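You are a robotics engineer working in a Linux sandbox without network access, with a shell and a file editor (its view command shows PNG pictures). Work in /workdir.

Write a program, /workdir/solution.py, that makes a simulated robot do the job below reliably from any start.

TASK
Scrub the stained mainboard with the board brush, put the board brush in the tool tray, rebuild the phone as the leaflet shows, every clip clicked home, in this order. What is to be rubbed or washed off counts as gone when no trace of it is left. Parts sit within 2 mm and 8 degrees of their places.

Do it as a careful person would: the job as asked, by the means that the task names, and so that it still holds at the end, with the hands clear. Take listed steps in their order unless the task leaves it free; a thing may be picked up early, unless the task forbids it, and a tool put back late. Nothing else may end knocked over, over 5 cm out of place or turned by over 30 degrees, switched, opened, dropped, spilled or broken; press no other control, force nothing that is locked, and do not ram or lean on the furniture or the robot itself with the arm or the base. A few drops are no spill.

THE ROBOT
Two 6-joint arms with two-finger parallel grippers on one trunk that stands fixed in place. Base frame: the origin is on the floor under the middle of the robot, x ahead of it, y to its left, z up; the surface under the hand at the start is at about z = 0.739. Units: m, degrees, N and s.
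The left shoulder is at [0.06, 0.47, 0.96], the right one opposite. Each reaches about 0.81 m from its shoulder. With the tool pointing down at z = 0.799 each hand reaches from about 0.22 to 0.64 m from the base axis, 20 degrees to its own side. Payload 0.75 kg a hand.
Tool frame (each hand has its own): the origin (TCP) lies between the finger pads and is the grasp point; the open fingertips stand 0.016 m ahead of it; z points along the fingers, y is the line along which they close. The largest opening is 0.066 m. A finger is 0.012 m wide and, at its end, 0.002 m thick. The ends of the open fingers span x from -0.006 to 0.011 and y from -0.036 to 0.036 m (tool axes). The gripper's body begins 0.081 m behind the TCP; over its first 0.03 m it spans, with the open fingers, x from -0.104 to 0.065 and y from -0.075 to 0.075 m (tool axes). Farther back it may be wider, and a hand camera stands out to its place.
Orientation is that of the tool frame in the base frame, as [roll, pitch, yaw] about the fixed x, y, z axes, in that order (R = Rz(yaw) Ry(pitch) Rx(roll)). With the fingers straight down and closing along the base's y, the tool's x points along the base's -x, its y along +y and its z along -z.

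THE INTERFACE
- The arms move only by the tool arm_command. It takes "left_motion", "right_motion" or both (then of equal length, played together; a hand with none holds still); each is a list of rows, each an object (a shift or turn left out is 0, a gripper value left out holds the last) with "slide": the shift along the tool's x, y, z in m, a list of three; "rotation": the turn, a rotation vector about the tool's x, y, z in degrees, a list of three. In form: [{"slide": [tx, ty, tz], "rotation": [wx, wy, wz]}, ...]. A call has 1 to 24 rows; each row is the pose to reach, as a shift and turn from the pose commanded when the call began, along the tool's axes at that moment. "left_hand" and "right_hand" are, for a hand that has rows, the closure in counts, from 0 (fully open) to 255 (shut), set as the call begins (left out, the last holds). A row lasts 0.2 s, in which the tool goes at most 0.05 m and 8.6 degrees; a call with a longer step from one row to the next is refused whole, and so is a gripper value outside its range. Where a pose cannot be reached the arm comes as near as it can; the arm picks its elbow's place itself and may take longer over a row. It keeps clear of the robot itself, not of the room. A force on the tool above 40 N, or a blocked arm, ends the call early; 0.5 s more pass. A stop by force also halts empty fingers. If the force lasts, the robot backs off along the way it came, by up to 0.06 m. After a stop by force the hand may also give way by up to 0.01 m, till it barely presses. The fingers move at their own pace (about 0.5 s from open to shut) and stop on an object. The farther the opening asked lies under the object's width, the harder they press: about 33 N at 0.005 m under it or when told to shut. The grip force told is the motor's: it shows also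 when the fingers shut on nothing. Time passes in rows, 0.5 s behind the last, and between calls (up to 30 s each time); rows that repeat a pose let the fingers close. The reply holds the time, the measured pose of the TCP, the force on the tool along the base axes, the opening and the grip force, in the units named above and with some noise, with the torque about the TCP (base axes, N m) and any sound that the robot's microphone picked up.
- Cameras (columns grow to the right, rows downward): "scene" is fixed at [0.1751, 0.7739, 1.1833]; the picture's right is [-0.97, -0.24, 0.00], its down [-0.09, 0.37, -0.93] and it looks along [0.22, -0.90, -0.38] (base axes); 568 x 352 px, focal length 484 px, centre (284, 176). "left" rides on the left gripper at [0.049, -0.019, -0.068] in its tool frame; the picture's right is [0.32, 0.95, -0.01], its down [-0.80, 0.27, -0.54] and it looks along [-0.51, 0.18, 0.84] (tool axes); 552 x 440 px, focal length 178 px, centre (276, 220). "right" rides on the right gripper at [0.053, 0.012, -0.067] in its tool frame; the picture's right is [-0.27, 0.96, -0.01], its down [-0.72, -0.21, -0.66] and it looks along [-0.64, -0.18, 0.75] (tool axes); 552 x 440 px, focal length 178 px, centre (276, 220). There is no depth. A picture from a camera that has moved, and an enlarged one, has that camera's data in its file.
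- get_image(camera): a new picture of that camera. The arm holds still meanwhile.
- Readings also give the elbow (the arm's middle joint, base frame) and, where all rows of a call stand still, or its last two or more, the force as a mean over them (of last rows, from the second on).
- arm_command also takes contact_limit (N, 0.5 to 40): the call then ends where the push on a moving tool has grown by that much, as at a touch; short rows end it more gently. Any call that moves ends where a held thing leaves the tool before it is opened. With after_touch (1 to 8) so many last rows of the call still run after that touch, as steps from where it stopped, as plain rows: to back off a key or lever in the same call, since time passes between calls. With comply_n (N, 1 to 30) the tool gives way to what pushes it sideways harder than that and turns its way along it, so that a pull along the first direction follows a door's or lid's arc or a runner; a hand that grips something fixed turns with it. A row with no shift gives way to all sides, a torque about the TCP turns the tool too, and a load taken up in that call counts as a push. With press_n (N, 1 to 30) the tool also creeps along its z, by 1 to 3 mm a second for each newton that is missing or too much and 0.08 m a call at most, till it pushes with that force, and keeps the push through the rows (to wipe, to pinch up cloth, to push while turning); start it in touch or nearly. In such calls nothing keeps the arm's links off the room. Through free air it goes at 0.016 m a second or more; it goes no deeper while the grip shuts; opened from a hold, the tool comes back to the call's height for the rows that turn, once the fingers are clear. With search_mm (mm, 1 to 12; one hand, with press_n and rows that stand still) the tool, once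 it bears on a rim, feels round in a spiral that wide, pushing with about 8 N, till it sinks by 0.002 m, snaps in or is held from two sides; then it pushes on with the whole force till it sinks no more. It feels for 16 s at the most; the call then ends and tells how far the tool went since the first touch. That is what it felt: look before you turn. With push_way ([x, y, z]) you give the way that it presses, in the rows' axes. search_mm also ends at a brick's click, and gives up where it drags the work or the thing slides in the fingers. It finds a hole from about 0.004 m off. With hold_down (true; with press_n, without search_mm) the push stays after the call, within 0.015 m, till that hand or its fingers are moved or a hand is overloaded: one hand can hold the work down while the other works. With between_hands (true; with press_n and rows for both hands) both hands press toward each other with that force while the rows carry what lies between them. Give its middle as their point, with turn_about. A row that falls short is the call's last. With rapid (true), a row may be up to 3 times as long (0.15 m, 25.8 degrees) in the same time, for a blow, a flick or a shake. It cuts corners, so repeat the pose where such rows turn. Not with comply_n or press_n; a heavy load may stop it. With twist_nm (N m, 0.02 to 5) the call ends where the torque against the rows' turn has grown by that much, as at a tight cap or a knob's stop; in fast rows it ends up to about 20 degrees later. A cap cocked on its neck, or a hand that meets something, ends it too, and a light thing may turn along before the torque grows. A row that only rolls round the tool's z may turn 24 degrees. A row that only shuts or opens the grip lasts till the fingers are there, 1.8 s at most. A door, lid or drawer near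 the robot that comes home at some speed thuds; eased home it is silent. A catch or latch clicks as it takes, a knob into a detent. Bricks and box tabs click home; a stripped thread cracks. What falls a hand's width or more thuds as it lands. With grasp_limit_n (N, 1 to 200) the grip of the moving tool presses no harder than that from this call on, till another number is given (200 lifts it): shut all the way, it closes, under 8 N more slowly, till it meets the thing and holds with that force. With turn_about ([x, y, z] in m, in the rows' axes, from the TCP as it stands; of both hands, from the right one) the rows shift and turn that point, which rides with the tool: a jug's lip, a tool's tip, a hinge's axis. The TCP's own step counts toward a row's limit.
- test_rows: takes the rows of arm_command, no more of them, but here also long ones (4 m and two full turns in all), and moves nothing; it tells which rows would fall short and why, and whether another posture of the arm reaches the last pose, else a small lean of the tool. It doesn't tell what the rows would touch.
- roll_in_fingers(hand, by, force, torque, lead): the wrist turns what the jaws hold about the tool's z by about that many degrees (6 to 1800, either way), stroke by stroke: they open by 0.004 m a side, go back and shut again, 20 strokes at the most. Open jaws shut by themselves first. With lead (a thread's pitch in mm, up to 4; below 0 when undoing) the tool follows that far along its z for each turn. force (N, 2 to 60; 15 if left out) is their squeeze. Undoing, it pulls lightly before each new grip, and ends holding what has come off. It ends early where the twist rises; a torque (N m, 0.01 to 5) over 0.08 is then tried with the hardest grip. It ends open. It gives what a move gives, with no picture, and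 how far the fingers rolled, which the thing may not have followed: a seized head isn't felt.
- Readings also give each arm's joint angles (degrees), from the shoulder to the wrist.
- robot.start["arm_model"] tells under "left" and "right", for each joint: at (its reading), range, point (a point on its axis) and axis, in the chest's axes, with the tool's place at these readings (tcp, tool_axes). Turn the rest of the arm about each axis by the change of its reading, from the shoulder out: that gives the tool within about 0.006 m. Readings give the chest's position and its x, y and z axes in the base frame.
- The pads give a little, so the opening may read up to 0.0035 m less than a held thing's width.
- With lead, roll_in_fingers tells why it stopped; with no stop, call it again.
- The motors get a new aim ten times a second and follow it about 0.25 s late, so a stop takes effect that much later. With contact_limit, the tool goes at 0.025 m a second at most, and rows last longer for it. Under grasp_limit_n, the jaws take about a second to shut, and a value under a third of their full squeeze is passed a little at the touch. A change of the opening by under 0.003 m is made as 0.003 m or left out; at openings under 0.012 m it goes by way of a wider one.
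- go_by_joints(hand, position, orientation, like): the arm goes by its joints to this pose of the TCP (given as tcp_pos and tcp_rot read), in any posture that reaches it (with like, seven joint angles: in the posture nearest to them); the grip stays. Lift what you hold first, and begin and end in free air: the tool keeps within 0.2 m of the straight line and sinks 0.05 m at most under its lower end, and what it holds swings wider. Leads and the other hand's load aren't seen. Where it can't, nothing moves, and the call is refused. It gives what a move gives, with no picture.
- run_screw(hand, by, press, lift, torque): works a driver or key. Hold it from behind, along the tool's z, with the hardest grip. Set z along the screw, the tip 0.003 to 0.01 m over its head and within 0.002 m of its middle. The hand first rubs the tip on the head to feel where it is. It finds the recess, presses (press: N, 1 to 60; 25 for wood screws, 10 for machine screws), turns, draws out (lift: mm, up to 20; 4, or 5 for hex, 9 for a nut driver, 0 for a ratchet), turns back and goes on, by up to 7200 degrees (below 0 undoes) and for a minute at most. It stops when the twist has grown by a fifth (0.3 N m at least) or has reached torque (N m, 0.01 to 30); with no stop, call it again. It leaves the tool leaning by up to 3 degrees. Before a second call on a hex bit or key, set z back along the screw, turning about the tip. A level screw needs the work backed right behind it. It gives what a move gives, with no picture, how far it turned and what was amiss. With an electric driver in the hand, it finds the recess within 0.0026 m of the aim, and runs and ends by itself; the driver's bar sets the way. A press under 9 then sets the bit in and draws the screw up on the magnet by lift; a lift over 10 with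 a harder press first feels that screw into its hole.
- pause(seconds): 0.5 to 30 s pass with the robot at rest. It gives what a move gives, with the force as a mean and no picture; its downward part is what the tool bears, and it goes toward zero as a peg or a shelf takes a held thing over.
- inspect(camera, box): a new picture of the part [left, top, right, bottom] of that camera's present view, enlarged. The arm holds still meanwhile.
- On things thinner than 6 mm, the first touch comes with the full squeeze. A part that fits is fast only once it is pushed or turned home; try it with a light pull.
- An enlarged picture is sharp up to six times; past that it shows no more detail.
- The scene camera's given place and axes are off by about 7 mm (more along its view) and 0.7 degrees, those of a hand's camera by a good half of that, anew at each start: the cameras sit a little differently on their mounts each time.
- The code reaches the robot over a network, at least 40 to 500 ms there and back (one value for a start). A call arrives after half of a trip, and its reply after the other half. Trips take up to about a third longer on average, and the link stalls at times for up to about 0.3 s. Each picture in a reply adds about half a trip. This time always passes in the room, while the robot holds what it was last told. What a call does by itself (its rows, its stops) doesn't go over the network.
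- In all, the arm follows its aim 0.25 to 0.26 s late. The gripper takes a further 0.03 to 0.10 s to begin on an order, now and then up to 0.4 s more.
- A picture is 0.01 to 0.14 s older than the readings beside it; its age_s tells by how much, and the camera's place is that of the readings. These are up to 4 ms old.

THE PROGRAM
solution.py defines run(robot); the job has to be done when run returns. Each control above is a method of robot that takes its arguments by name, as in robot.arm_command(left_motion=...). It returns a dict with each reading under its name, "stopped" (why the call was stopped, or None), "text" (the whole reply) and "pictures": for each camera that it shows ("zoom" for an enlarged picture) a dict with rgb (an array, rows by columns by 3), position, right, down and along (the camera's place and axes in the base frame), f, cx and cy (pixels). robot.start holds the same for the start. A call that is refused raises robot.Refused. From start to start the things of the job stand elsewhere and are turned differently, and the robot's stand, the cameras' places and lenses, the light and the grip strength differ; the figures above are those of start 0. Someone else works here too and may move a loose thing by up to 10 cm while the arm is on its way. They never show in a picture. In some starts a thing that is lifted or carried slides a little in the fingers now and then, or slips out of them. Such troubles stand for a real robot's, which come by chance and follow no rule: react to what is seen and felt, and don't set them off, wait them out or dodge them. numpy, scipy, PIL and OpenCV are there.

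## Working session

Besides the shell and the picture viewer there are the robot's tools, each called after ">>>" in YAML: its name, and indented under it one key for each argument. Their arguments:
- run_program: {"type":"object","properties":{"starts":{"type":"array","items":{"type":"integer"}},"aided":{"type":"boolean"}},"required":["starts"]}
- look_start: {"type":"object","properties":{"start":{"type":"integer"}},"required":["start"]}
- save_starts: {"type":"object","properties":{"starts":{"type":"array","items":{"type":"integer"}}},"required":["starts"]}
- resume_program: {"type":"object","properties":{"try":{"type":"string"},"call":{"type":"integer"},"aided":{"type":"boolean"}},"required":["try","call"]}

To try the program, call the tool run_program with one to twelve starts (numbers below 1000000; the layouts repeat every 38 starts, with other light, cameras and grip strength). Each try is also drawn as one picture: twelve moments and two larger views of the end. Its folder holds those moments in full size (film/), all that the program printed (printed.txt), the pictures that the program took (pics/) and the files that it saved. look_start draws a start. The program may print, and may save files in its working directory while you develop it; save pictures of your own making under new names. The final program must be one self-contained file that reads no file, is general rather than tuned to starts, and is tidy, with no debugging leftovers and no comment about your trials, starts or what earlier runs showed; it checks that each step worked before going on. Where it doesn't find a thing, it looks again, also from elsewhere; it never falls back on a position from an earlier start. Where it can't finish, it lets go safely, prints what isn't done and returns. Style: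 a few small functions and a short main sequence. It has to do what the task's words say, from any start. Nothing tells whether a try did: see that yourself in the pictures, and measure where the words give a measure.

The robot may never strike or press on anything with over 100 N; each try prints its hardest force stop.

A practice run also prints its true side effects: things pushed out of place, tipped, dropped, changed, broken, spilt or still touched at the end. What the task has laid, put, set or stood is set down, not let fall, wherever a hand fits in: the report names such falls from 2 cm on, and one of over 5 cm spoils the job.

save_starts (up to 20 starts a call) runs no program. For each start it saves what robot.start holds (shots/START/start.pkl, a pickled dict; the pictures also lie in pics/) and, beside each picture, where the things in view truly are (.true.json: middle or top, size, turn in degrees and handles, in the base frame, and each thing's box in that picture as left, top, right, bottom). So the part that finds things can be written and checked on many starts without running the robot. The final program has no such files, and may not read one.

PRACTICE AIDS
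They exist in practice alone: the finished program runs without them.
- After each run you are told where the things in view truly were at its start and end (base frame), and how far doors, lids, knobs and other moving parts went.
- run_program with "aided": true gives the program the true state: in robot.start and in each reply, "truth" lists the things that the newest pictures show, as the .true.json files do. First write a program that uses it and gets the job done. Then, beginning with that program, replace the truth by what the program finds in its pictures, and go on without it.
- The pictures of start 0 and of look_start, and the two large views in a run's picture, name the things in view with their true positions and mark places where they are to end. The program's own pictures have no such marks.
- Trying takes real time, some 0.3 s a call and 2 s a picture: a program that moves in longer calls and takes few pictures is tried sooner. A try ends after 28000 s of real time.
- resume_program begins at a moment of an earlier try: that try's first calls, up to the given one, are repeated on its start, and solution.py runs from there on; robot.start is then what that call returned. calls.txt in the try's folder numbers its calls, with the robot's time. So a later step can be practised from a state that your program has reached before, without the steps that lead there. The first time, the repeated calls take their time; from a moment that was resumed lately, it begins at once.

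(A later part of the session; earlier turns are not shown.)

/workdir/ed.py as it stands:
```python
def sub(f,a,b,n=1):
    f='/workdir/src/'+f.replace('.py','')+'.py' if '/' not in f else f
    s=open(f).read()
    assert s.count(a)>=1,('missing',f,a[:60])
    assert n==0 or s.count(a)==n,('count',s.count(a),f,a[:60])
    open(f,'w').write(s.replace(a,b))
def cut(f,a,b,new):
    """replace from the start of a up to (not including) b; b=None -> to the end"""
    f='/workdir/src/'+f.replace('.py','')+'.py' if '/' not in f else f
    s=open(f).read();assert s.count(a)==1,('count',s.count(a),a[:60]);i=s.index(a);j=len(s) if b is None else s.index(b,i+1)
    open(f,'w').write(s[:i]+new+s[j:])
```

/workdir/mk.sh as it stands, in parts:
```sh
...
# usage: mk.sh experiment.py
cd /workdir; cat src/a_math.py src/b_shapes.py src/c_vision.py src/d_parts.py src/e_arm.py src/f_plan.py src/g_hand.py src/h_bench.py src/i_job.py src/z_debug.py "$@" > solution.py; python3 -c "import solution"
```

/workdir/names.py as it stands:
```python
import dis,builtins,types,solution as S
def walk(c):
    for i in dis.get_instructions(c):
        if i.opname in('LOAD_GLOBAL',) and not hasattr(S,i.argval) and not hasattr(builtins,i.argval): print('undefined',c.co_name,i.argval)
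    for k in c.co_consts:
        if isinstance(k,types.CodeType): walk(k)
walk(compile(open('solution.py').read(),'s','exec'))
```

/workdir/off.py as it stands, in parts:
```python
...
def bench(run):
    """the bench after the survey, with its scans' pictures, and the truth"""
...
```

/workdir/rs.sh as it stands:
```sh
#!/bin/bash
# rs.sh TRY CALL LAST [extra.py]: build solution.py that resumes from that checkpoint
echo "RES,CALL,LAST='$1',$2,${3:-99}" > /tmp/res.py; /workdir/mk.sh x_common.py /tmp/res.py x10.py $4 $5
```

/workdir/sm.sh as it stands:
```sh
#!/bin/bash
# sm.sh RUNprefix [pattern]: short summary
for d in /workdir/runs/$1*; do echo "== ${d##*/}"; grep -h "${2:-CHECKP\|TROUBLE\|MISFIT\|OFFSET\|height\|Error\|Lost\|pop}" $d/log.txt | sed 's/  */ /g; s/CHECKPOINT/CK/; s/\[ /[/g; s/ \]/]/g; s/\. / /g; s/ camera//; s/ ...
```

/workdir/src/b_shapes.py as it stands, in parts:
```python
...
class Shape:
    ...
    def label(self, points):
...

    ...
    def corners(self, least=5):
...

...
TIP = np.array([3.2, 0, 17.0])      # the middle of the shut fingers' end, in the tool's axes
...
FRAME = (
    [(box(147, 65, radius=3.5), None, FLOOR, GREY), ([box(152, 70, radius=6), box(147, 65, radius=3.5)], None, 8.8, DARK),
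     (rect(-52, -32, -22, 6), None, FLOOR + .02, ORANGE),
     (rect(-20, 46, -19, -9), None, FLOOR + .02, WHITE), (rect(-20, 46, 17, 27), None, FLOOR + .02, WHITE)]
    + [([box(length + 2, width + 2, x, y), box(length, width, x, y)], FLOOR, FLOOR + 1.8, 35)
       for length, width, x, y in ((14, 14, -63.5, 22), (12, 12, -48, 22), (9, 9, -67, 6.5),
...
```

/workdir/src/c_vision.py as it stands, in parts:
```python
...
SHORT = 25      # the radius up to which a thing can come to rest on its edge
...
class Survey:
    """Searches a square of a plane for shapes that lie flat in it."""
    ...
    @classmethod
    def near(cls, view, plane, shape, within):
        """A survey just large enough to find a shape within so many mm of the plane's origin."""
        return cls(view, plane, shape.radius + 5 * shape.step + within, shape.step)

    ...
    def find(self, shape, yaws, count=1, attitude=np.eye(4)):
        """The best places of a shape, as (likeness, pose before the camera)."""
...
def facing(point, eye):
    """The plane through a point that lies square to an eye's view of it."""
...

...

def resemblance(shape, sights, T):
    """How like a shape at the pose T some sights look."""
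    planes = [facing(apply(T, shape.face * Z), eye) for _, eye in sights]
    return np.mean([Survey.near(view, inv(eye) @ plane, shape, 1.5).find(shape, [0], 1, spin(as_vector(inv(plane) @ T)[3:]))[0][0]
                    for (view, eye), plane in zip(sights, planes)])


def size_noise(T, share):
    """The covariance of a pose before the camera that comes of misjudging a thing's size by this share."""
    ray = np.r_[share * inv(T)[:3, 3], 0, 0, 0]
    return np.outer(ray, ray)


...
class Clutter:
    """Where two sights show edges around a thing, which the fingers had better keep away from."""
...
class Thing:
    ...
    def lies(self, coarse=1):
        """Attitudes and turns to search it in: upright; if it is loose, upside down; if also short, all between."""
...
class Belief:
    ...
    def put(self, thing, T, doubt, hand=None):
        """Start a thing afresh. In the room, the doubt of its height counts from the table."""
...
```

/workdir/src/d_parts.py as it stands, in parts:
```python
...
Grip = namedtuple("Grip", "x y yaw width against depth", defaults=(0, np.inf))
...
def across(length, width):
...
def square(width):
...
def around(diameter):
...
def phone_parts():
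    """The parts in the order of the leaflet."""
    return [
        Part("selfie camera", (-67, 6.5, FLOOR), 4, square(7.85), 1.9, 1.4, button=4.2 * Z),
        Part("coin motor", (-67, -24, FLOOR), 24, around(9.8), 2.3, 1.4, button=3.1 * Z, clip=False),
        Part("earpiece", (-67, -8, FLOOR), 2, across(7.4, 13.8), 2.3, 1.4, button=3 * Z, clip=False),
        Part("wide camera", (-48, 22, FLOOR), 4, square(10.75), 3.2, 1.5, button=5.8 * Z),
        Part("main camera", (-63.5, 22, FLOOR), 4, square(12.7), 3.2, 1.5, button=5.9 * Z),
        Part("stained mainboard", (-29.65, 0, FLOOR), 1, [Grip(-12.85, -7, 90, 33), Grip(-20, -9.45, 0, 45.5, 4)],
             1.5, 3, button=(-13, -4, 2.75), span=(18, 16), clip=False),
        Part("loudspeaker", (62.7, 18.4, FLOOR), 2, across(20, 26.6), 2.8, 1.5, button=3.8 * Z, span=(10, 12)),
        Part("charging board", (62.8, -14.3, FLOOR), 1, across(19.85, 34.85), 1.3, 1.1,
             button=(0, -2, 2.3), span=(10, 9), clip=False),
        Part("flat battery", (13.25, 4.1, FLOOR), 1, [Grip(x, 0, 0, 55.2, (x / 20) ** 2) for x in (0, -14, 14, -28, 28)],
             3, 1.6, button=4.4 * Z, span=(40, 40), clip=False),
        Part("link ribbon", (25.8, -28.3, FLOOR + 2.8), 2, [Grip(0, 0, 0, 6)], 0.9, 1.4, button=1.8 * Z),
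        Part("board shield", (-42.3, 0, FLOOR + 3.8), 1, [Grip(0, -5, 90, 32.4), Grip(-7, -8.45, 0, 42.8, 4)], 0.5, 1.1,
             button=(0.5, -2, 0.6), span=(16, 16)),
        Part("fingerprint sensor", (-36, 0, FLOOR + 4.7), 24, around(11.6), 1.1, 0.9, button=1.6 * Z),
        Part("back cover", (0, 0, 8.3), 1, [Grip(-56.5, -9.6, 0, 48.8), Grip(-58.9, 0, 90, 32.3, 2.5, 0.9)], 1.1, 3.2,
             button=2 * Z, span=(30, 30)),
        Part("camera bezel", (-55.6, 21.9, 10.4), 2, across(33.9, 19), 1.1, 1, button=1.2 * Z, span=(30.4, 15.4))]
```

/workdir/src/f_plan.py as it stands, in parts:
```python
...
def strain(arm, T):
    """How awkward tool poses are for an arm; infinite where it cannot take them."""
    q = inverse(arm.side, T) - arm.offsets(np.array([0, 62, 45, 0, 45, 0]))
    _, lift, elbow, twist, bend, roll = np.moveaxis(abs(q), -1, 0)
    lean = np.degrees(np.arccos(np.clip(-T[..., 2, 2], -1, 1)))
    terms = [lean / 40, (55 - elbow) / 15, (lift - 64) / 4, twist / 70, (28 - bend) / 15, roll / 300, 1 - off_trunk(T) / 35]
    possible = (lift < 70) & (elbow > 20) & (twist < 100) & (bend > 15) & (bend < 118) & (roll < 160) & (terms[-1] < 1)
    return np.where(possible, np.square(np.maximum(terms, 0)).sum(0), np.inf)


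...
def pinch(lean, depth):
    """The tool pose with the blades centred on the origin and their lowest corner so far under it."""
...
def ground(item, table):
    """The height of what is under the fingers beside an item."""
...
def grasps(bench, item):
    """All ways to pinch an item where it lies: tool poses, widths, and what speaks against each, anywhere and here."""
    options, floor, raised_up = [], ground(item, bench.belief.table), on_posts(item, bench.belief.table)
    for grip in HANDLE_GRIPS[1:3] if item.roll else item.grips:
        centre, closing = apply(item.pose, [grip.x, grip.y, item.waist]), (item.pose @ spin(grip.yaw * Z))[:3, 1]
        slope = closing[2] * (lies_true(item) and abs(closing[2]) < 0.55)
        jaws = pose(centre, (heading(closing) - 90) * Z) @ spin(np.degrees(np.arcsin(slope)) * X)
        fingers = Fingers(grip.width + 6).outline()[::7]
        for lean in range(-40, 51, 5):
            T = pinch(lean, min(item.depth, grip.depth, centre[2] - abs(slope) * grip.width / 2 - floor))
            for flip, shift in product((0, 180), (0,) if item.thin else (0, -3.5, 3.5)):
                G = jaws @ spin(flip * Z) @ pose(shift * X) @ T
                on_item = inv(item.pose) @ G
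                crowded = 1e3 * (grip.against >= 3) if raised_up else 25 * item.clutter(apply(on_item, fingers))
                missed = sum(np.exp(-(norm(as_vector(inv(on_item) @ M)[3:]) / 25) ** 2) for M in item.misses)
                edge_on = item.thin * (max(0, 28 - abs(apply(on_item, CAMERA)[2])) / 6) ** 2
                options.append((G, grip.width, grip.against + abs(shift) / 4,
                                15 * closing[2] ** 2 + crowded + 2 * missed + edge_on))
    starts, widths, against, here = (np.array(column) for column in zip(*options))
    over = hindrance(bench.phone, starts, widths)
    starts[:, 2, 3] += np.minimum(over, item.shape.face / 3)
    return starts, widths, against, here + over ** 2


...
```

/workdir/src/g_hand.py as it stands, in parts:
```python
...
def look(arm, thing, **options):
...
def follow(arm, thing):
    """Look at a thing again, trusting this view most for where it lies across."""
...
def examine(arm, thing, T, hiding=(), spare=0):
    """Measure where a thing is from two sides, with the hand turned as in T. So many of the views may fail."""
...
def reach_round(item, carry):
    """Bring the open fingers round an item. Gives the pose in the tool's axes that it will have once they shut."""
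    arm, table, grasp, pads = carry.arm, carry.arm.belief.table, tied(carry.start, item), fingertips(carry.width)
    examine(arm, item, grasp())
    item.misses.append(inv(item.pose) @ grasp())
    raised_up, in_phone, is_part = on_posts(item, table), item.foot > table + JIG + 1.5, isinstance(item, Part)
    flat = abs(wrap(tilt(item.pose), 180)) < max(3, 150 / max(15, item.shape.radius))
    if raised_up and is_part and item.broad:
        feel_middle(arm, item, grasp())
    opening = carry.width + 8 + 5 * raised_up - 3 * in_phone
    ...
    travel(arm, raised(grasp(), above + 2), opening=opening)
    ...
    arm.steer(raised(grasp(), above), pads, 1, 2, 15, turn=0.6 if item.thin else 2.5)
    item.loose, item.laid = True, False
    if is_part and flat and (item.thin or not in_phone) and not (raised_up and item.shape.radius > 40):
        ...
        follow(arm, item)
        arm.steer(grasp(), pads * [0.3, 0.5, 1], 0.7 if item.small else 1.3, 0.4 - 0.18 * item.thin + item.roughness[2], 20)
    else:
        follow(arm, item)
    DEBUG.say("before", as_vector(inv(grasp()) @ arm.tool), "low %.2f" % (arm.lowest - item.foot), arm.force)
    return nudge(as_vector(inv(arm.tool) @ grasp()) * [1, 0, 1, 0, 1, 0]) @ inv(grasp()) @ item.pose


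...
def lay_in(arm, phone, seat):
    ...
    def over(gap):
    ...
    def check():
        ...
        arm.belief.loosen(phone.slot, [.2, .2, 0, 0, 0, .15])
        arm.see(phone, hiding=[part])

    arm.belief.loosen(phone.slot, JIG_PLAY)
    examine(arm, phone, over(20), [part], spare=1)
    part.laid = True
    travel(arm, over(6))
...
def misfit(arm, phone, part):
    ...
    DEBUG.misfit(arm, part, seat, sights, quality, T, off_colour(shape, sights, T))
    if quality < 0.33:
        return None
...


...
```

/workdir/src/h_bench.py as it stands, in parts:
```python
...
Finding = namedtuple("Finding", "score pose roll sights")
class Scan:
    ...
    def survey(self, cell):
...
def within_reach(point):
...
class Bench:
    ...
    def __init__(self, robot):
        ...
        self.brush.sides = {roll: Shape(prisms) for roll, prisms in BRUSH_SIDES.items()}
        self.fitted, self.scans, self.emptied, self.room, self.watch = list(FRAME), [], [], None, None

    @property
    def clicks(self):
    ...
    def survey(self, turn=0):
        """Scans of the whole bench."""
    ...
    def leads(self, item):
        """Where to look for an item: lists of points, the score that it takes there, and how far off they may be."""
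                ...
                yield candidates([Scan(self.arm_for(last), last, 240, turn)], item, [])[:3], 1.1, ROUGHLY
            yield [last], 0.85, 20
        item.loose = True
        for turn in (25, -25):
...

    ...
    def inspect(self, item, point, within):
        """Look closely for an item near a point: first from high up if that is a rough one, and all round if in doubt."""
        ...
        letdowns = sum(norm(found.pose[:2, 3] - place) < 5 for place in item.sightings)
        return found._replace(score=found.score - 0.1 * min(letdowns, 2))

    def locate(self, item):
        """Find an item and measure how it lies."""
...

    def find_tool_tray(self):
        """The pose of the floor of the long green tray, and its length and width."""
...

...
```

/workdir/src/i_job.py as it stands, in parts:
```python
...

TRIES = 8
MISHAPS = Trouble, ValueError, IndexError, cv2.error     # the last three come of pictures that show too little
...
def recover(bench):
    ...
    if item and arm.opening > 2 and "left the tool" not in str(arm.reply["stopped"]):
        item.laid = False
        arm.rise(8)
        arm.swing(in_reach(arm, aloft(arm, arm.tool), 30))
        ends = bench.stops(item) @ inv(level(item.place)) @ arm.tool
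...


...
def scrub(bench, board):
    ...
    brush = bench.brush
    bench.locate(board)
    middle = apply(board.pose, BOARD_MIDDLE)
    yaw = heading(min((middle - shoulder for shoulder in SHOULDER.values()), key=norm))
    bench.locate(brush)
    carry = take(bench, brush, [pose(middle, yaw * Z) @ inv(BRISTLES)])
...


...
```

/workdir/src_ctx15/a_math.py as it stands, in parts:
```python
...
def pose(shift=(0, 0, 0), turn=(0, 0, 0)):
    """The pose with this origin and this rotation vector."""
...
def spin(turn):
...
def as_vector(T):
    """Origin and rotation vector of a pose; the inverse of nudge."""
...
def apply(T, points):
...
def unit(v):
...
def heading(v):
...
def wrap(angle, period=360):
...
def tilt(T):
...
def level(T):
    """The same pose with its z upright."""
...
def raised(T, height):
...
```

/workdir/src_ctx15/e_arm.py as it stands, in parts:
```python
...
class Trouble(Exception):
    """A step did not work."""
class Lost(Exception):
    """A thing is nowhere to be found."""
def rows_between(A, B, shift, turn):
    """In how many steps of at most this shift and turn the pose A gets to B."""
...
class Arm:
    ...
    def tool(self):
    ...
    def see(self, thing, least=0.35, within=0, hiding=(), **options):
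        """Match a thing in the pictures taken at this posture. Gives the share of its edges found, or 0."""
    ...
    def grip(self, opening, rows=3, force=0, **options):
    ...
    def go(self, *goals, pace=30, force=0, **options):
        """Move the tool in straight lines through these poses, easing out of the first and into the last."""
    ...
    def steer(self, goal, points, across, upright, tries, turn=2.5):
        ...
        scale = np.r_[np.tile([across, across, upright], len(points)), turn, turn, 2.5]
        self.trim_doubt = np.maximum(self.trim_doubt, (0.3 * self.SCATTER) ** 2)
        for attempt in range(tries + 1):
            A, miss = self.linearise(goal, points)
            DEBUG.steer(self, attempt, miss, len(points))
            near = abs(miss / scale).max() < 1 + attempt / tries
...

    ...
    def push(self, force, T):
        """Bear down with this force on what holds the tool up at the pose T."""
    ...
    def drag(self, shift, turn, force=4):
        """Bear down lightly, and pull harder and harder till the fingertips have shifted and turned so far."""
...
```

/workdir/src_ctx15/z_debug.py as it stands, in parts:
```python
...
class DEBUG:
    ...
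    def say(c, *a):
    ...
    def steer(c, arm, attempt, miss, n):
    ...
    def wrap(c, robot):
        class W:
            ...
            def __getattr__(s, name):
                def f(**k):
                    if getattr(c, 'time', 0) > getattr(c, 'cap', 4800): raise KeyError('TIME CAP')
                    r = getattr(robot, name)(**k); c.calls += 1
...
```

```bash
cd /workdir; cp -r src src_ctx16; cat > /tmp/e.py <<'EOF'
import sys; sys.path.insert(0,'/workdir')
from ed import *
# 1 steer
sub('e_arm','''        self.trim_doubt = np.maximum(self.trim_doubt, (0.3 * self.SCATTER) ** 2)
        for attempt''','''        self.trim_doubt = np.maximum(self.trim_doubt, (0.3 * self.SCATTER) ** 2)
        if rows_between(self.tool, goal, 15, 6) > 1:
            self.go(raised(self.tool, 12), raised(goal, 12), raised(goal, 4), pace=6)
        for attempt''')
sub('f_plan','''    possible = (lift < 70) & (elbow > 20) & (twist < 100) & (bend > 15) & (bend < 118) & (roll < 160) & (terms[-1] < 1)
    return np.where(possible,''','''    possible = np.all([lift < 70, elbow > 20, twist < 100, bend > 15, bend < 118, roll < 160, lean < 62, terms[-1] < 1], 0)
    return np.where(possible,''')
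sub('g_hand','''        arm.see(phone, hiding=[part])

''','''        arm.see(phone, hiding=[part])
        if tilt(inv(arm.tool) @ over(gap)) > 5 and np.isinf(strain(arm, over(gap))):
            raise Trouble(f"the {part.name} has swung round in the fingers")

''')
# 2 deeper grips
sub('d_parts','around(9.8), 2.3, 1.4,','around(9.8), 2.3, 2.8,')
sub('d_parts','square(10.75), 3.2, 1.5,','square(10.75), 3.2, 1.9,')
sub('d_parts','square(12.7), 3.2, 1.5,','square(12.7), 3.2, 1.9,')
sub('d_parts','Grip(-7, -8.45, 0, 42.8, 4)], 0.5, 1.1,','Grip(-7, -8.45, 0, 42.8, 4)], 0.5, 2.4,')
sub('d_parts','around(11.6), 1.1, 0.9,','around(11.6), 1.1, 2.9,')
sub('d_parts','2, across(33.9, 19), 1.1, 1, button=1.2 * Z,','2, [Grip(0, 0, 0, 19, 1, 1), Grip(0, 0, 90, 33.9)], 1.1, 2.4,\n             button=1.2 * Z,')
sub('f_plan','''        for lean in range(-40, 51, 5):
            T = pinch(lean, min(item.depth, grip.depth, centre[2] - abs(slope) * grip.width / 2 - floor))
''','''        at_corners = raised_up and item.fold == 24 and abs(wrap(heading(closing) - bench.post_yaw, 90)) > 14
        bottom = item.foot + 0.2 if at_corners else floor + abs(slope) * grip.width / 2
        for lean in range(-40, 51, 5):
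            T = pinch(lean, min(item.depth, grip.depth, centre[2] - bottom))
''')
sub('f_plan','crowded + 2 * missed + edge_on))','crowded + 2 * missed + edge_on + 3 * at_corners))')
sub('h_bench','''        self.fitted, self.scans, self.emptied, self.room, self.watch = list(FRAME), [], [], None, None
''','''        self.fitted, self.scans, self.emptied, self.room, self.watch = list(FRAME), [], [], None, None
        self.post_yaw = None    # how the square posts under the small parts are turned
''')
sub('i_job','''    bench.locate(board)
    middle =''','''    bench.locate(board)
    if bench.post_yaw is None:
        bench.post_yaw = heading(board.pose[:, 0])
    middle =''')
sub('g_hand','''    examine(arm, item, grasp())
    item.misses''','''    item.laid = False
    examine(arm, item, grasp())
    item.misses''')
sub('g_hand','item.loose, item.laid = True, False','item.loose = True')
cut('g_hand','''        arm.steer(grasp(), pads * [0.3, 0.5, 1], 0.7''','''    DEBUG.say("before"''','''        upright = 0.7 if goal < item.foot - 1 else 0.4 - 0.18 * item.thin + item.roughness[2]
        arm.steer(grasp(), pads * [0.3, 0.5, 1], 0.7 if item.small else 1.3, upright, 20)
        if norm(arm.tip - apply(grasp(), TIP)) > (2.5 if raised_up else 5):
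            raise Trouble(f"the fingers do not get round the {item.name}")
    else:
        follow(arm, item)
        miss = (apply(grasp(), TIP) - arm.tip) * [1, 1, 0]
        if item.small and abs(miss @ unit(np.cross(arm.tool[:3, 1], Z))) > 0.7:
            arm.drag(miss, 0, force=1)
            arm.push(0.5, arm.tool)
''')
# 4
sub('i_job','TRIES = 8','TRIES = 20')
# 5
sub('h_bench','yield [last], 0.85, 20','yield [last], 0.75, 20')
sub('h_bench','''        return found._replace(score=found.score - 0.1 * min(letdowns, 2))
''','''        # The plain underside of a small part looks much like some features of the others.
        decoy = tilt(found.pose) > 150 and any(part.shape.label(apply(inv(part.pose), found.pose[:3, 3])) > 0
                                               for part in self.parts if part is not item and part.pose is not None)
        return found._replace(score=found.score - 0.1 * min(letdowns, 2) - 0.35 * decoy)
''')
cut('h_bench','''    def locate(self, item):''','''    def find_tool_tray''','''    def search(self, item):
        """The first convincing finding of an item, or else the best of all."""
        findings = []
        for points, least, within in self.leads(item):
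            findings.append(Finding(0, None, 0, []))
            for point in points:
                if findings[-1].score < least + 0.2 and within_reach(point):
                    findings[-1] = max(findings[-1], self.inspect(item, point, within), key=first)
            if findings[-1].score > least:
                return findings[-1]
        return max(findings, key=first)

    def locate(self, item):
        """Find an item and measure how it lies."""
        score, T, item.roll, sights = self.search(item)
        if score < 0.7:
            raise Lost(f"the {item.name} is nowhere to be seen")
        item.shape = item.sides[item.roll]
        slope = min(np.ptp(apply(T, item.shape.corners())[:, 2]) - 1, T[2, 3] - self.belief.table)
        flat = tilt(T) < 20 and slope < item.shape.radius / 20
        self.belief.put(item, level(T) if flat else T, [1.5, 1.5, 1.5, *[0.2 if flat else 3] * 2, 2])
        item.clutter = Clutter(item, sights)
        self.emptied.append(item.middle)

''')
sub('c_vision','''    def near(cls, view, plane, shape, within):''','''    def near(cls, view, plane, shape, within, shade=None):''')
sub('c_vision','''shape.radius + 5 * shape.step + within, shape.step)''','''shape.radius + 5 * shape.step + within, shape.step, shade)''')
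cut('c_vision','def resemblance(','def size_noise','''def resemblance(shape, sights, T):
    """How like a shape at the pose T some sights look. A bare underside may outshine the ground."""
    likeness = []
    for view, eye in sights:
        plane = facing(apply(T, shape.face * Z), eye)
        surveys = [Survey.near(view, inv(eye) @ plane, shape, 1.5, shade) for shade in (None, 0.6)[:1 + (tilt(T) > 120)]]
        likeness.append(max(survey.find(shape, [0], 1, spin(as_vector(inv(plane) @ T)[3:]))[0][0] for survey in surveys))
    return np.mean(likeness)


''')
# 6
sub('g_hand','if quality < 0.33:','if quality < (0.33 if shape.radius < SHORT else 0.48):')
sub('z_debug',"getattr(c, 'cap', 4800)","getattr(c, 'cap', 6500)")
EOF
python3 /tmp/e.py && sed -n 60,160p src/b_shapes.py
```

```text
        sides = np.roll(ring, -1, 0) - ring
        ends, ways = np.cumsum(norm(sides, axis=1)), unit(sides)
        along = np.arange(self.step / 2, ends[-1], self.step)
        i = np.searchsorted(ends, along)
        flat = ring[i] + sides[i] + ways[i] * (along - ends[i])[:, None]
        rows = [np.c_[flat, np.full(len(i), z), ways[i], np.zeros(len(i))] for z in (top, foot) if z is not None]
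        if foot is not None:
            rows += [[[*corner, z, *Z]] for corner in ring[::1 + len(ring) // 20]
                     for z in np.arange(foot + self.step, top - self.step / 2, self.step)]
        return np.concatenate(rows)

    def cell(self, points):
        return (points[..., :2] - self.low[:2] + 1) / self.CELL

    def label(self, points):
        i = (self.cell(points) + 0.5).astype(int)
        rows, columns = self.labels.shape
        return self.labels[i[..., 1].clip(0, rows - 1), i[..., 0].clip(0, columns - 1)]

    def clearance(self, points, margin):
        """How far the lowest of these points is above the shape, were they this far off to any side."""
        tops = np.max([self.tops[self.label(points[..., :2] + shift)] for shift in disc(2 * margin)[::4]], 0)
        return (points[..., 2] - tops).min(-1)

    def corners(self, least=5):
        low, high = np.minimum(self.low, -least), np.maximum(self.high, least)
        return np.c_[rect(low[0], high[0], low[1], high[1]), np.zeros(4)]

    def cast(self, eye, points):
        """For the rays through these points: the prism hit, whether on its side, and how far before the point."""
        axis = np.argmax(abs(eye) * [1, 1, max(2, self.radius / 4)])
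        levels = np.arange(self.low[axis] - 0.25, self.high[axis] + 0.5, 0.25)
        levels = np.union1d(levels, self.tops[1:] if axis == 2 else [])[::-1 if eye[axis] > 0 else 1]
        rays, rows = unit(points - eye), np.arange(len(points))
        depth = (levels - points[:, [axis]]) / rays[:, [axis]]
        samples = points[:, None] + rays[:, None] * depth[..., None]
        labels, z = self.label(samples), samples[..., 2]
        hit = (self.low[2] < z + 1e-4) & (z - 1e-4 < self.tops[labels])
        k = hit.argmax(1)
        label, before = np.where(hit.any(1), labels[rows, k], 0), z[rows, k - 1]
        side = (self.low[2] < before + 1e-4) & (before - 1e-4 < self.tops[label])
        return np.where(before + 1e-4 < self.low[2], label > 0, label), side, np.where(label > 0, -depth[rows, k], -1e3)

    def edges(self, eye):
        """The edge points that the eye sees, their directions and the change of colour across them."""
        across = 0.17 * unit(np.cross(self.points - eye, self.ways))
        (a, side_a, near_a), (b, side_b, near_b) = (self.cast(eye, self.points + s * across) for s in (-1, 1))
        distinct = np.where(side_a & side_b, abs(near_a - near_b) > 1, (a != b) | (side_a != side_b))
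        seen = distinct & (abs(np.maximum(near_a, near_b)) < 0.8) & (np.minimum(near_a, near_b) < 0.2)
        return self.points[seen], self.ways[seen], (self.colours[b] - self.colours[a])[seen]

    def drawing(self, cell, background, attitude):
        """Its colours and its area from above when it is turned so, with the middle of its face in the middle."""
        n = int(self.radius / cell) + 4
        steps = (np.arange(-3 * n, 3 * n) + 0.5) * cell / 3
        points = (np.stack(np.meshgrid(steps, steps), -1) @ attitude[:2, :3] + self.face * Z).reshape(-1, 3)
        label, side = self.cast(1e4 * attitude[2, :3], points)[:2] if tilt(attitude) else (self.label(points), False)
        palette = np.c_[np.exp(self.colours), np.ones(len(self.colours))]
        palette[np.isnan(palette[:, 0]), :3] = PLATE
        palette[0, :3], palette[0, 3] = background, 0
        fine = np.float32(palette)[label]
        fine[side] *= [0.7, 0.7, 0.7, 1]
        return cv2.resize(fine.reshape(6 * n, 6 * n, 4), (2 * n, 2 * n), interpolation=cv2.INTER_AREA)


TIP = np.array([3.2, 0, 17.0])      # the middle of the shut fingers' end, in the tool's axes
TIP_WIDTH = 11.6                    # as far as touching goes
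BLADE_END = TIP + [[5, 1.6, 0], [5, 0, 0], [-5, 0, 0], [-5, 1.6, 0]]
BLADE_TAPER = np.array([[.202, .437, -1], [.123, .089, -1], [-.328, .086, -1], [-.25, .437, -1]])


class Fingers:
    """The outline of the two finger blades at one opening."""
    step, radius = 1.0, np.inf

    def __init__(self, opening):
        self.opening = opening

    def blades(self, length):
        corners = np.r_[BLADE_END, BLADE_END + length * BLADE_TAPER] + self.opening / 2 * Y
        return [corners, corners * [1, -1, 1]]

    def outline(self):
        """Points all round the ends of the blades."""
        rims = np.array([blade[4:] for length in range(0, 12) for blade in self.blades(length)])
        return np.linspace(rims, np.roll(rims, 1, 1), 6).reshape(-1, 3)

    def edges(self, eye):
        points, ways = [], []
        for corners in self.blades(16):
            for a, b in corners[[[0, 4], [0, 1], [1, 5], [1, 2], [2, 6]]]:
                side = (corners - eye) @ unit(np.cross(a - eye, b - a))
                if side.min() > -0.05 or side.max() < 0.05:
                    for along in np.arange(0.8, norm(b - a) - 0.6, self.step):
                        points.append(a + along * unit(b - a))
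                        ways.append(-np.sign(side.sum()) * unit(b - a))
        return np.array(points), np.array(ways), np.ones((len(points), 3))


# --------------------------------------------------------------- the phone
# Each part's axes are those of the phone once it is in: x from the cameras to the charging port.
```

```bash
cd /workdir; ./rs.sh x 0 && python3 names.py; timeout 200 python3 -u smoke.py 042_start154 2>&1 | tail -20
```

```text
fitting the flat battery the flat battery is not at its seat 2s
fitting the link ribbon the link ribbon is not at its seat 1s
fitting the board shield the board shield is not at its seat 3s
fitting the fingerprint sensor nstall
    carry = take(bench, part, [phone.pose @ T for T in part.ways_in])
  File "/workdir/solution.py", line 2041, in take
    carry, direct = plan_leg(bench, item, goals)
                    ~~~~~~~~^^^^^^^^^^^^^^^^^^^^
  File "/workdir/solution.py", line 1402, in plan_leg
    carry = plan_carry(bench, item, goals)
  File "/workdir/solution.py", line 1369, in plan_carry
    starts, widths, against, here = grasps(bench, item)
                                    ~~~~~~^^^^^^^^^^^^^
  File "/workdir/solution.py", line 1329, in grasps
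    at_corners = raised_up and item.fold == 24 and abs(wrap(heading(closing) - bench.post_yaw, 90)) > 14
                                                                               ^^^^^^^^^^^^^^
AttributeError: 'Bench' object has no attribute 'post_yaw'

fitting the back cover the back cover is not at its seat 2s
fitting the camera bezel the camera bezel is not at its seat 2s
```

```bash
cd /workdir; cat smoke.py | head -70
```

```text
"""run the steps on a kinematic fake robot, to catch crashes"""
import solution as S
from off import *
import traceback,time,os
run=sys.argv[1];b=ck(run,1);truth=dict(DEBUG.truth);os.chdir('/tmp')
rng=np.random.default_rng(0);img=np.uint8(rng.uniform(100,140,(440,552,3)))
state={'w':10}
class Fake:
    class Refused(Exception): pass
    def __getattr__(s,name):
        def f(**k):
            side=k.get('hand') or k.get('camera') or ('left' if 'left_motion' in k else 'right' if 'right_motion' in k else b.arm.side)
            A=[a for a in b.arms if a.side==side][0];q=A.q;op=A.opening
            if name=='arm_command':
                m=k[side+'_motion'][-1];c=inverse(side,forward(side,A.command)@pose(np.array(m['slide'])*1000,m['rotation']))
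                d=c-A.lead(q);band=A.friction*A.dead_band(q);q=c-(A.lead(c)-c)-np.clip(d,-band,band)
                if side+'_hand' in k: op=max(66*(1-k[side+'_hand']/255),state['w']-.7 if 'grasp_limit_n' in k else 0)
            if name=='go_by_joints': c=np.delete(k['like'],2);q=c-(A.lead(c)-c)
            T=forward(side,q);E=T@A.given_mount
            p=dict(rgb=img,f=178.,cx=276.,cy=220.,position=E[:3,3]/1000,right=E[:3,0],down=E[:3,1],along=E[:3,2])
            r={'text':'','stopped':None,'time_s':1,'pictures':{side:p,'zoom':p}}
            for n,v in (('joint angles',np.insert(q,2,0)),('tcp_pos',T[:3,3]/1000),('tcp_rot',Rotation.from_matrix(T[:3,:3]).as_euler('xyz',degrees=True)),('contact_force',[0,0,0]),('moment',[0,0,0]),('opening',op/1000),('finger_force',0)): r[side+'_'+n]=v
            return r
        return f
new=phone_parts();b.parts=new;b.brush.grips=HEAD_GRIP
for a in b.arms: a.robot=Fake()
def obs(self,arm,view,thing,least=0,hints=0): thing.seen=self.expect(arm,thing)[0];return .8
S.Belief.observe=obs;S.Arm.hints=lambda *a,**k:[None]
def loc(self,item):
    self.belief.put(item,level(item.pose) if item.pose is not None else true_pose(b,truth,item.name),np.ones(6));item.clutter=lambda P:0
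S.Bench.locate=loc
op=S.pick
def pk(item,carry): state['w']=carry.width;return op(item,carry)
S.pick=pk
S.triangulate=lambda shape,sights,T,*a:(.8,T)
opr=S.press
def pr(arm,l): opr(arm,l);arm.clicks+=1
S.press=pr
for name,f,p in steps(b)[1:]:
    if f is stow or len(sys.argv)>2 and not any(w in name for w in sys.argv[2:]) or p.name not in truth: continue
    t=time.time()
    try: f(b,p);print(name,'ok %.0fs'%(time.time()-t))
    except Trouble as e: print(name,e,'%.0fs'%(time.time()-t));recover(b)
    except Exception: print(name,traceback.format_exc()[-800:])
```

```bash
cd /workdir; sed -i 's/^new=phone_parts();b.parts=new;/b.post_yaw=truth["stained mainboard"]["yaw"];new=phone_parts();b.parts=new;/' smoke.py; timeout 200 python3 -u smoke.py 042_start154 coin finger bezel shield 2>&1 | tail -20
```

```text
fitting the coin motor the coin motor is not at its seat 2s
fitting the board shield the board shield is not at its seat 3s
fitting the fingerprint sensor the fingerprint sensor is not at its seat 1s
fitting the camera bezel the camera bezel is not at its seat 1s
```

>>> run_program:
  starts: [202,219,198,193]
  aided: true

```text
start 202: the program ran to its end; ended at 6502 s after 3359 calls; force stops 0; side effects: none; picture: runs/044_start202/film.png
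truly, at the start (base frame, m): board brush middle [0.428, 0.074, 0.748], turned -98.0 degrees; stained mainboard middle [0.563, 0.269, 0.755], turned -90.0 degrees; tool tray top [0.398, -0.201, 0.745], turned -103.0 degrees; charging board middle [0.601, 0.194, 0.756], turned -78.0 degrees; flat battery middle [0.576, -0.243, 0.756], turned -100.0 degrees; main camera middle [0.439, 0.21, 0.744], turned -66.0 degrees; wide camera middle [0.516, 0.3, 0.748], turned 92.0 degrees; loudspeaker middle [0.535, 0.197, 0.756], turned -100.0 degrees; link ribbon middle [0.493, -0.239, 0.754], turned 90.0 degrees; board shield middle [0.526, -0.359, 0.754], turned -101.0 degrees; fingerprint sensor middle [0.54, 0.139, 0.755], turned -90.0 degrees; back cover middle [0.662, -0.301, 0.757], turned -102.0 degrees; camera bezel middle [0.589, -0.356, 0.754], turned 60.0 degrees; tool tray middle [0.398, -0.201, 0.751], turned -103.0 degrees; phone frame middle [0.57, -0.039, 0.765], turned -83.0 degrees; phone jig middle [0.57, -0.039, 0.754], turned -83.0 degrees
truly, at the end (base frame, m): board brush middle [0.409, -0.203, 0.753], turned -104.0 degrees; tool tray top [0.398, -0.201, 0.745], turned -103.0 degrees; earpiece middle [0.679, 0.139, 0.755], turned -90.0 degrees; flat battery middle [0.576, -0.243, 0.756], turned -100.0 degrees; selfie camera middle [0.568, 0.028, 0.767], turned 94.0 degrees; loudspeaker middle [0.536, 0.197, 0.756], turned -100.0 degrees; link ribbon middle [0.493, -0.239, 0.754], turned 90.0 degrees; board shield middle [0.526, -0.359, 0.754], turned -101.0 degrees; back cover middle [0.662, -0.301, 0.757], turned -102.0 degrees; camera bezel middle [0.589, -0.356, 0.754], turned 60.0 degrees; phone frame middle [0.57, -0.039, 0.765], turned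 -83.0 degrees; phone jig middle [0.57, -0.039, 0.754], turned -83.0 degrees; small parts tray middle [0.609, 0.219, 0.748], turned -90.0 degrees; phone leaflet middle [0.864, -0.077, 0.873], turned -88.0 degrees; tool tray middle [0.398, -0.201, 0.751], turned -103.0 degrees; large parts tray middle [0.583, -0.297, 0.749], turned -90.0 degrees

start 219: the program ran to its end; ended at 5004 s after 3135 calls; force stops 0; side effects: none; picture: runs/044_start219/film.png
truly, at the start (base frame, m): board brush middle [0.339, 0.03, 0.742], turned -89.0 degrees; stained mainboard middle [0.527, 0.224, 0.748], turned -87.0 degrees; tool tray top [0.39, -0.263, 0.738], turned -91.0 degrees; charging board middle [0.572, 0.146, 0.749], turned 117.0 degrees; flat battery middle [0.578, -0.282, 0.749], turned -89.0 degrees; main camera middle [0.49, 0.129, 0.741], turned -15.0 degrees; wide camera middle [0.508, 0.076, 0.743], turned 14.0 degrees; loudspeaker middle [0.51, 0.151, 0.749], turned 77.0 degrees; link ribbon middle [0.492, -0.288, 0.747], turned -86.0 degrees; board shield middle [0.532, -0.406, 0.747], turned 112.0 degrees; fingerprint sensor middle [0.512, 0.094, 0.748], turned -89.0 degrees; back cover middle [0.662, -0.332, 0.75], turned 98.0 degrees; camera bezel middle [0.606, -0.396, 0.748], turned -73.0 degrees; tool tray middle [0.39, -0.263, 0.744], turned -91.0 degrees; small parts tray middle [0.574, 0.176, 0.741], turned -87.0 degrees; phone frame middle [0.567, -0.082, 0.758], turned -137.0 degrees
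truly, at the end (base frame, m): board brush middle [0.385, -0.264, 0.746], turned -91.0 degrees; tool tray top [0.39, -0.263, 0.738], turned -91.0 degrees; charging board middle [0.51, -0.114, 0.759], turned -138.0 degrees; flat battery middle [0.559, -0.094, 0.759], turned -137.0 degrees; loudspeaker middle [0.533, -0.137, 0.759], turned 43.0 degrees; link ribbon middle [0.528, -0.078, 0.761], turned -137.0 degrees; board shield middle [0.598, -0.053, 0.761], turned -134.0 degrees; fingerprint sensor middle [0.593, -0.057, 0.763], turned -80.0 degrees; back cover middle [0.567, -0.081, 0.763], turned -137.0 degrees; camera bezel middle [0.623, -0.06, 0.765], turned 40.0 degrees; tool tray middle [0.39, -0.263, 0.744], turned -91.0 degrees; large parts tray middle [0.589, -0.339, 0.742], turned -85.0 degrees; screen cloth middle [0.637, 0.421, 0.755], its own corners [[0.739, 0.433, 0.74], [0.7, 0.45, 0.735], [0.549, 0.486, 0.735], [0.655, 0.318, 0.741]], 24% lying open; grey barrel plug middle [0.615, -0.549, 0.739], turned 92.0 degrees; small parts tray middle [0.576, 0.177, 0.741], turned -87.0 degrees; red banana plug middle [0.611, -0.569, 0.739], turned 92.0 degrees

start 198: the program ran to its end; ended at 3502 s after 2880 calls; force stops 0; side effects: none; picture: runs/044_start198/film.png
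truly, at the start (base frame, m): board brush middle [0.315, 0.104, 0.755], turned -83.0 degrees; stained mainboard middle [0.425, 0.298, 0.762], turned -79.0 degrees; tool tray top [0.315, -0.17, 0.751], turned -87.0 degrees; charging board middle [0.479, 0.228, 0.762], turned -106.0 degrees; flat battery middle [0.494, -0.207, 0.763], turned -68.0 degrees; main camera middle [0.244, 0.343, 0.75], turned 83.0 degrees; loudspeaker middle [0.418, 0.219, 0.762], turned 94.0 degrees; link ribbon middle [0.414, -0.214, 0.761], turned 96.0 degrees; board shield middle [0.453, -0.321, 0.761], turned -80.0 degrees; fingerprint sensor middle [0.426, 0.166, 0.761], turned -79.0 degrees; back cover middle [0.584, -0.254, 0.764], turned 98.0 degrees; camera bezel middle [0.521, -0.314, 0.761], turned -69.0 degrees; small parts tray middle [0.479, 0.258, 0.755], turned -79.0 degrees; tool tray middle [0.315, -0.17, 0.757], turned -87.0 degrees; phone frame middle [0.489, 0.001, 0.772], turned -89.0 degrees; screen cloth middle [0.543, 0.505, 0.769], its own corners [[0.645, 0.52, 0.754], [0.606, 0.537, 0.749], [0.454, 0.567, 0.748], [0.564, 0.403, 0.754]], 24% lying open
truly, at the end (base frame, m): board brush middle [0.319, -0.172, 0.759], turned -87.0 degrees; tool tray top [0.315, -0.17, 0.751], turned -87.0 degrees; main camera middle [0.511, 0.064, 0.774], turned -178.0 degrees; wide camera middle [0.511, 0.049, 0.773], turned -1.0 degrees; board shield middle [0.489, 0.043, 0.774], turned -89.0 degrees; fingerprint sensor middle [0.49, 0.036, 0.776], turned -66.0 degrees; back cover middle [0.49, 0.0, 0.776], turned -89.0 degrees; camera bezel middle [0.511, 0.057, 0.778], turned -88.0 degrees; small parts tray middle [0.48, 0.257, 0.755], turned -80.0 degrees; screen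 cloth middle [0.543, 0.505, 0.769], its own corners [[0.645, 0.52, 0.754], [0.606, 0.537, 0.749], [0.454, 0.567, 0.748], [0.564, 0.403, 0.754]], 24% lying open; large parts tray middle [0.506, -0.262, 0.756], turned -84.0 degrees; tool tray middle [0.315, -0.17, 0.757], turned -87.0 degrees; grey barrel plug middle [0.566, -0.403, 0.752], turned 69.0 degrees; red banana plug middle [0.552, -0.484, 0.752], turned 94.0 degrees; yellow banana plug middle [0.554, -0.504, 0.752], turned 94.0 degrees; black banana plug middle [0.555, -0.524, 0.752], turned 94.0 degrees

start 193: the program ran to its end; ended at 5428 s after 3568 calls; force stops 0; side effects: none; picture: runs/044_start193/film.png
truly, at the start (base frame, m): board brush middle [0.353, 0.062, 0.758], turned -96.0 degrees; stained mainboard middle [0.478, 0.267, 0.765], turned -94.0 degrees; tool tray top [0.338, -0.188, 0.754], turned -82.0 degrees; charging board middle [0.517, 0.188, 0.765], turned -120.0 degrees; flat battery middle [0.533, -0.267, 0.766], turned -109.0 degrees; wide camera middle [0.411, 0.045, 0.753], turned 168.0 degrees; loudspeaker middle [0.449, 0.195, 0.765], turned 70.0 degrees; link ribbon middle [0.454, -0.266, 0.764], turned -93.0 degrees; board shield middle [0.479, -0.378, 0.764], turned 100.0 degrees; fingerprint sensor middle [0.45, 0.141, 0.764], turned 84.0 degrees; back cover middle [0.599, -0.33, 0.767], turned 77.0 degrees; camera bezel middle [0.533, -0.374, 0.764], turned 94.0 degrees; tool tray middle [0.338, -0.188, 0.76], turned -82.0 degrees; phone frame middle [0.517, -0.041, 0.774], turned -144.0 degrees; phone jig middle [0.517, -0.041, 0.763], turned -144.0 degrees; small parts tray middle [0.52, 0.215, 0.757], turned -94.0 degrees
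truly, at the end (base frame, m): board brush middle [0.342, -0.191, 0.762], turned -83.0 degrees; stained mainboard middle [0.541, -0.023, 0.775], turned -144.0 degrees; tool tray top [0.338, -0.188, 0.754], turned -82.0 degrees; earpiece middle [0.567, 0.005, 0.775], turned -144.0 degrees; coin motor middle [0.558, 0.018, 0.775], turned -145.0 degrees; charging board middle [0.458, -0.066, 0.775], turned -144.0 degrees; flat battery middle [0.509, -0.051, 0.775], turned -144.0 degrees; main camera middle [0.582, -0.021, 0.776], turned -143.0 degrees; wide camera middle [0.569, -0.03, 0.776], turned 127.0 degrees; loudspeaker middle [0.478, -0.092, 0.775], turned 36.0 degrees; link ribbon middle [0.48, -0.033, 0.777], turned -144.0 degrees; board shield middle [0.552, -0.015, 0.777], turned -145.0 degrees; fingerprint sensor middle [0.547, -0.019, 0.779], turned 131.0 degrees; back cover middle [0.518, -0.04, 0.779], turned -144.0 degrees; camera bezel middle [0.576, -0.025, 0.781], turned 36.0 degrees; large parts tray middle [0.531, -0.323, 0.759], turned -93.0 degrees
```

```bash
cd /workdir; W=110 ./sm.sh 044 "TROUBLE\|FAILED"; timeout 100 python3 t59.py 044
```

```text
== 044_start193
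[691 1062s] TROUBLE the coin motor has swung round in the fingers
[755 1181s] TROUBLE the fingers missed the coin motor
[806 1280s] TROUBLE the fingers missed the coin motor
[878 1417s] TROUBLE the fingers missed the coin motor
[946 1547s] TROUBLE the fingers missed the coin motor
[1010 1679s] TROUBLE the fingers missed the coin motor
[1062 1780s] TROUBLE the fingers missed the coin motor
[1114 1879s] TROUBLE the fingers missed the coin motor
[1176 2005s] TROUBLE the fingers missed the coin motor
[1230 2110s] TROUBLE the fingers missed the coin motor
[1279 2207s] TROUBLE the fingers missed the coin motor
[1344 2337s] TROUBLE the fingers missed the coin motor
[1389 2434s] TROUBLE the fingers missed the coin motor
[3294 5046s] TROUBLE the back cover is not where it was
== 044_start198
[446 609s] TROUBLE the selfie has swung round in the fingers
[501 679s] TROUBLE stopped in row 4 (left hand): the held thing left the tool; the commanded pose is now the m
[1257 1547s] TROUBLE the wide has swung round in the fingers
[1924 2344s] TROUBLE stopped in row 6 (right hand): the held thing left the tool; the commanded pose is now th
== 044_start202
[597 804s] TROUBLE the selfie is not at its seat
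[647 919s] TROUBLE the selfie is not where it was
[736 1115s] TROUBLE the selfie is not where it was
[868 1396s] TROUBLE the fingers missed the selfie
[1048 1770s] TROUBLE the fingers missed the selfie
[1242 2198s] TROUBLE the selfie is not where it was
[1443 2614s] TROUBLE the fingers missed the selfie
[1705 3194s] TROUBLE the fingers missed the selfie
[1985 3830s] TROUBLE the selfie is not where it was
[2271 4474s] TROUBLE the fingers missed the selfie
[2603 5199s] TROUBLE the fingers missed the selfie
[3030 6025s] TROUBLE the selfie is not where it was
[3122 6146s] TROUBLE the selfie is not where it was
[3237 6289s] TROUBLE the selfie has swung round in the fingers
[3311 6389s] TROUBLE the selfie has swung round in the fingers
== 044_start219
[210 296s] TROUBLE the board brush is not where it was
[522 878s] TROUBLE the selfie is not where it was
[937 1518s] TROUBLE stopped in row 4 (right hand): the held thing left the tool; the commanded pose is now the
[2444 3897s] TROUBLE stopped in row 1 (right hand): the held thing left the tool; the commanded pose is now th
[2708 4331s] TROUBLE stopped in row 4 (right hand): the held thing left the tool; the commanded pose is now th
193 snaps 9 pops 0 cpu 1065 stains ['[0, 0]'] board sh [ 0.1 -0.2 -1.2] y-1 t0
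198 snaps 9 pops 0 cpu 269 stains ['[0, 0]']
202 snaps 2 pops 0 cpu 58 stains ['[0, 0]']
219 snaps 9 pops 0 cpu 370 stains ['[0, 0]'] board sh [ 0.5  0.7 -1.2] y3 t0
```

```bash
cd /workdir; ls -la --time-style=full-iso runs/044_start*/ | grep -v "ck[0-9]\|room\|change" | cut -c24-120; uptime; ps aux --sort=-%cpu | head -5 | cut -c1-150; df -h /workdir | tail -1
```

```text
ent     4096 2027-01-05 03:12:47.176341508 +0000 .
ent     4096 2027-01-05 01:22:12.844061683 +0000 ..
ent    82928 1970-01-01 00:00:00.000000000 +0000 calls.txt
ent     4096 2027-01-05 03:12:46.820341493 +0000 film
ent  1436827 1970-01-01 00:00:00.000000000 +0000 film.png
ent   111824 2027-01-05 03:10:02.756334574 +0000 log.txt
ent 35073125 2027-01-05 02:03:55.880167257 +0000 log00000.pkl
ent 35057526 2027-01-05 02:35:00.864245919 +0000 log00396.pkl
ent 35010980 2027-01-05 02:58:31.596305422 +0000 log00717.pkl
ent 14712635 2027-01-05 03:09:59.980334456 +0000 log00996.pkl
ent    69632 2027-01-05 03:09:56.081331085 +0000 pics
ent        0 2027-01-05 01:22:02.140203424 +0000 printed.txt
ent   126644 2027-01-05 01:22:01.864818787 +0000 solution.py



ent     4096 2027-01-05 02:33:47.400242821 +0000 .
ent     4096 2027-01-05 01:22:12.844061683 +0000 ..
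ent    66727 1970-01-01 00:00:00.000000000 +0000 calls.txt
ent     4096 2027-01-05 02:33:47.048242806 +0000 film
ent  1510450 1970-01-01 00:00:00.000000000 +0000 film.png
ent    95823 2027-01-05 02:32:02.332238389 +0000 log.txt
ent 35014698 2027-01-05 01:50:07.732132327 +0000 log00000.pkl
ent 35034134 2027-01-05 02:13:00.768190240 +0000 log00343.pkl
ent 26585086 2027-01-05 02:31:59.656238276 +0000 log00645.pkl
ent    69632 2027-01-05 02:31:56.485828392 +0000 pics
ent        0 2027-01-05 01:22:13.128061695 +0000 printed.txt
ent   126644 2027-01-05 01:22:12.849914145 +0000 solution.py



ent     4096 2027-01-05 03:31:41.552389355 +0000 .
ent     4096 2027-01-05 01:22:12.844061683 +0000 ..
ent    76383 1970-01-01 00:00:00.000000000 +0000 calls.txt
ent     4096 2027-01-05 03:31:41.292389344 +0000 film
ent  1606398 1970-01-01 00:00:00.000000000 +0000 film.png
ent    75655 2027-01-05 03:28:54.060382290 +0000 log.txt
ent 35007779 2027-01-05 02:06:42.984174305 +0000 log00000.pkl
ent 35004275 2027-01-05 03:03:05.084316957 +0000 log00414.pkl
ent 20948893 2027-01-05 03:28:54.056382290 +0000 log00825.pkl
ent    69632 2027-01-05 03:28:51.440069666 +0000 pics
ent        0 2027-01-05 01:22:12.330478953 +0000 printed.txt
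ent   126644 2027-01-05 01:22:12.055749586 +0000 solution.py



ent     4096 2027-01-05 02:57:01.252301611 +0000 .
ent     4096 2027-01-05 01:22:12.844061683 +0000 ..
ent    72744 1970-01-01 00:00:00.000000000 +0000 calls.txt
ent     4096 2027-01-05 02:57:01.012301601 +0000 film
ent  1610223 1970-01-01 00:00:00.000000000 +0000 film.png
ent   102082 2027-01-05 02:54:58.092296416 +0000 log.txt
ent 35011005 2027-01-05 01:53:48.100141622 +0000 log00000.pkl
ent 35055518 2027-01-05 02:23:55.788217867 +0000 log00355.pkl
ent 35031139 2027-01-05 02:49:50.568283445 +0000 log00658.pkl
ent  7644599 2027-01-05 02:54:55.436492974 +0000 log00935.pkl
ent    69632 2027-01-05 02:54:51.555093977 +0000 pics
ent        0 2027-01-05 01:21:58.970500677 +0000 printed.txt
ent   126644 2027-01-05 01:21:58.668061085 +0000 solution.py
 03:41:04 up  5:42,  0 users,  load average: 0.04, 0.06, 0.16
USER       PID %CPU %MEM    VSZ   RSS TTY      STAT START   TIME COMMAND
root         1  0.8  0.3  65564 13644 ?        S<Ll Jan04   2:55 /process_api --firecracker-init --addr 0.0.0.0:2024 --max-ws-buffer-size 32768 --bloc
root       407  0.7  0.0      0     0 ?        I    Jan04   2:37 [kdamond.0]
root      6656  0.0  0.0      0     0 ?        I    03:02   0:00 [kworker/1:2-cgroup_pidlist_destroy]
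/dev/vda        252G   17G   65G  21% /
```

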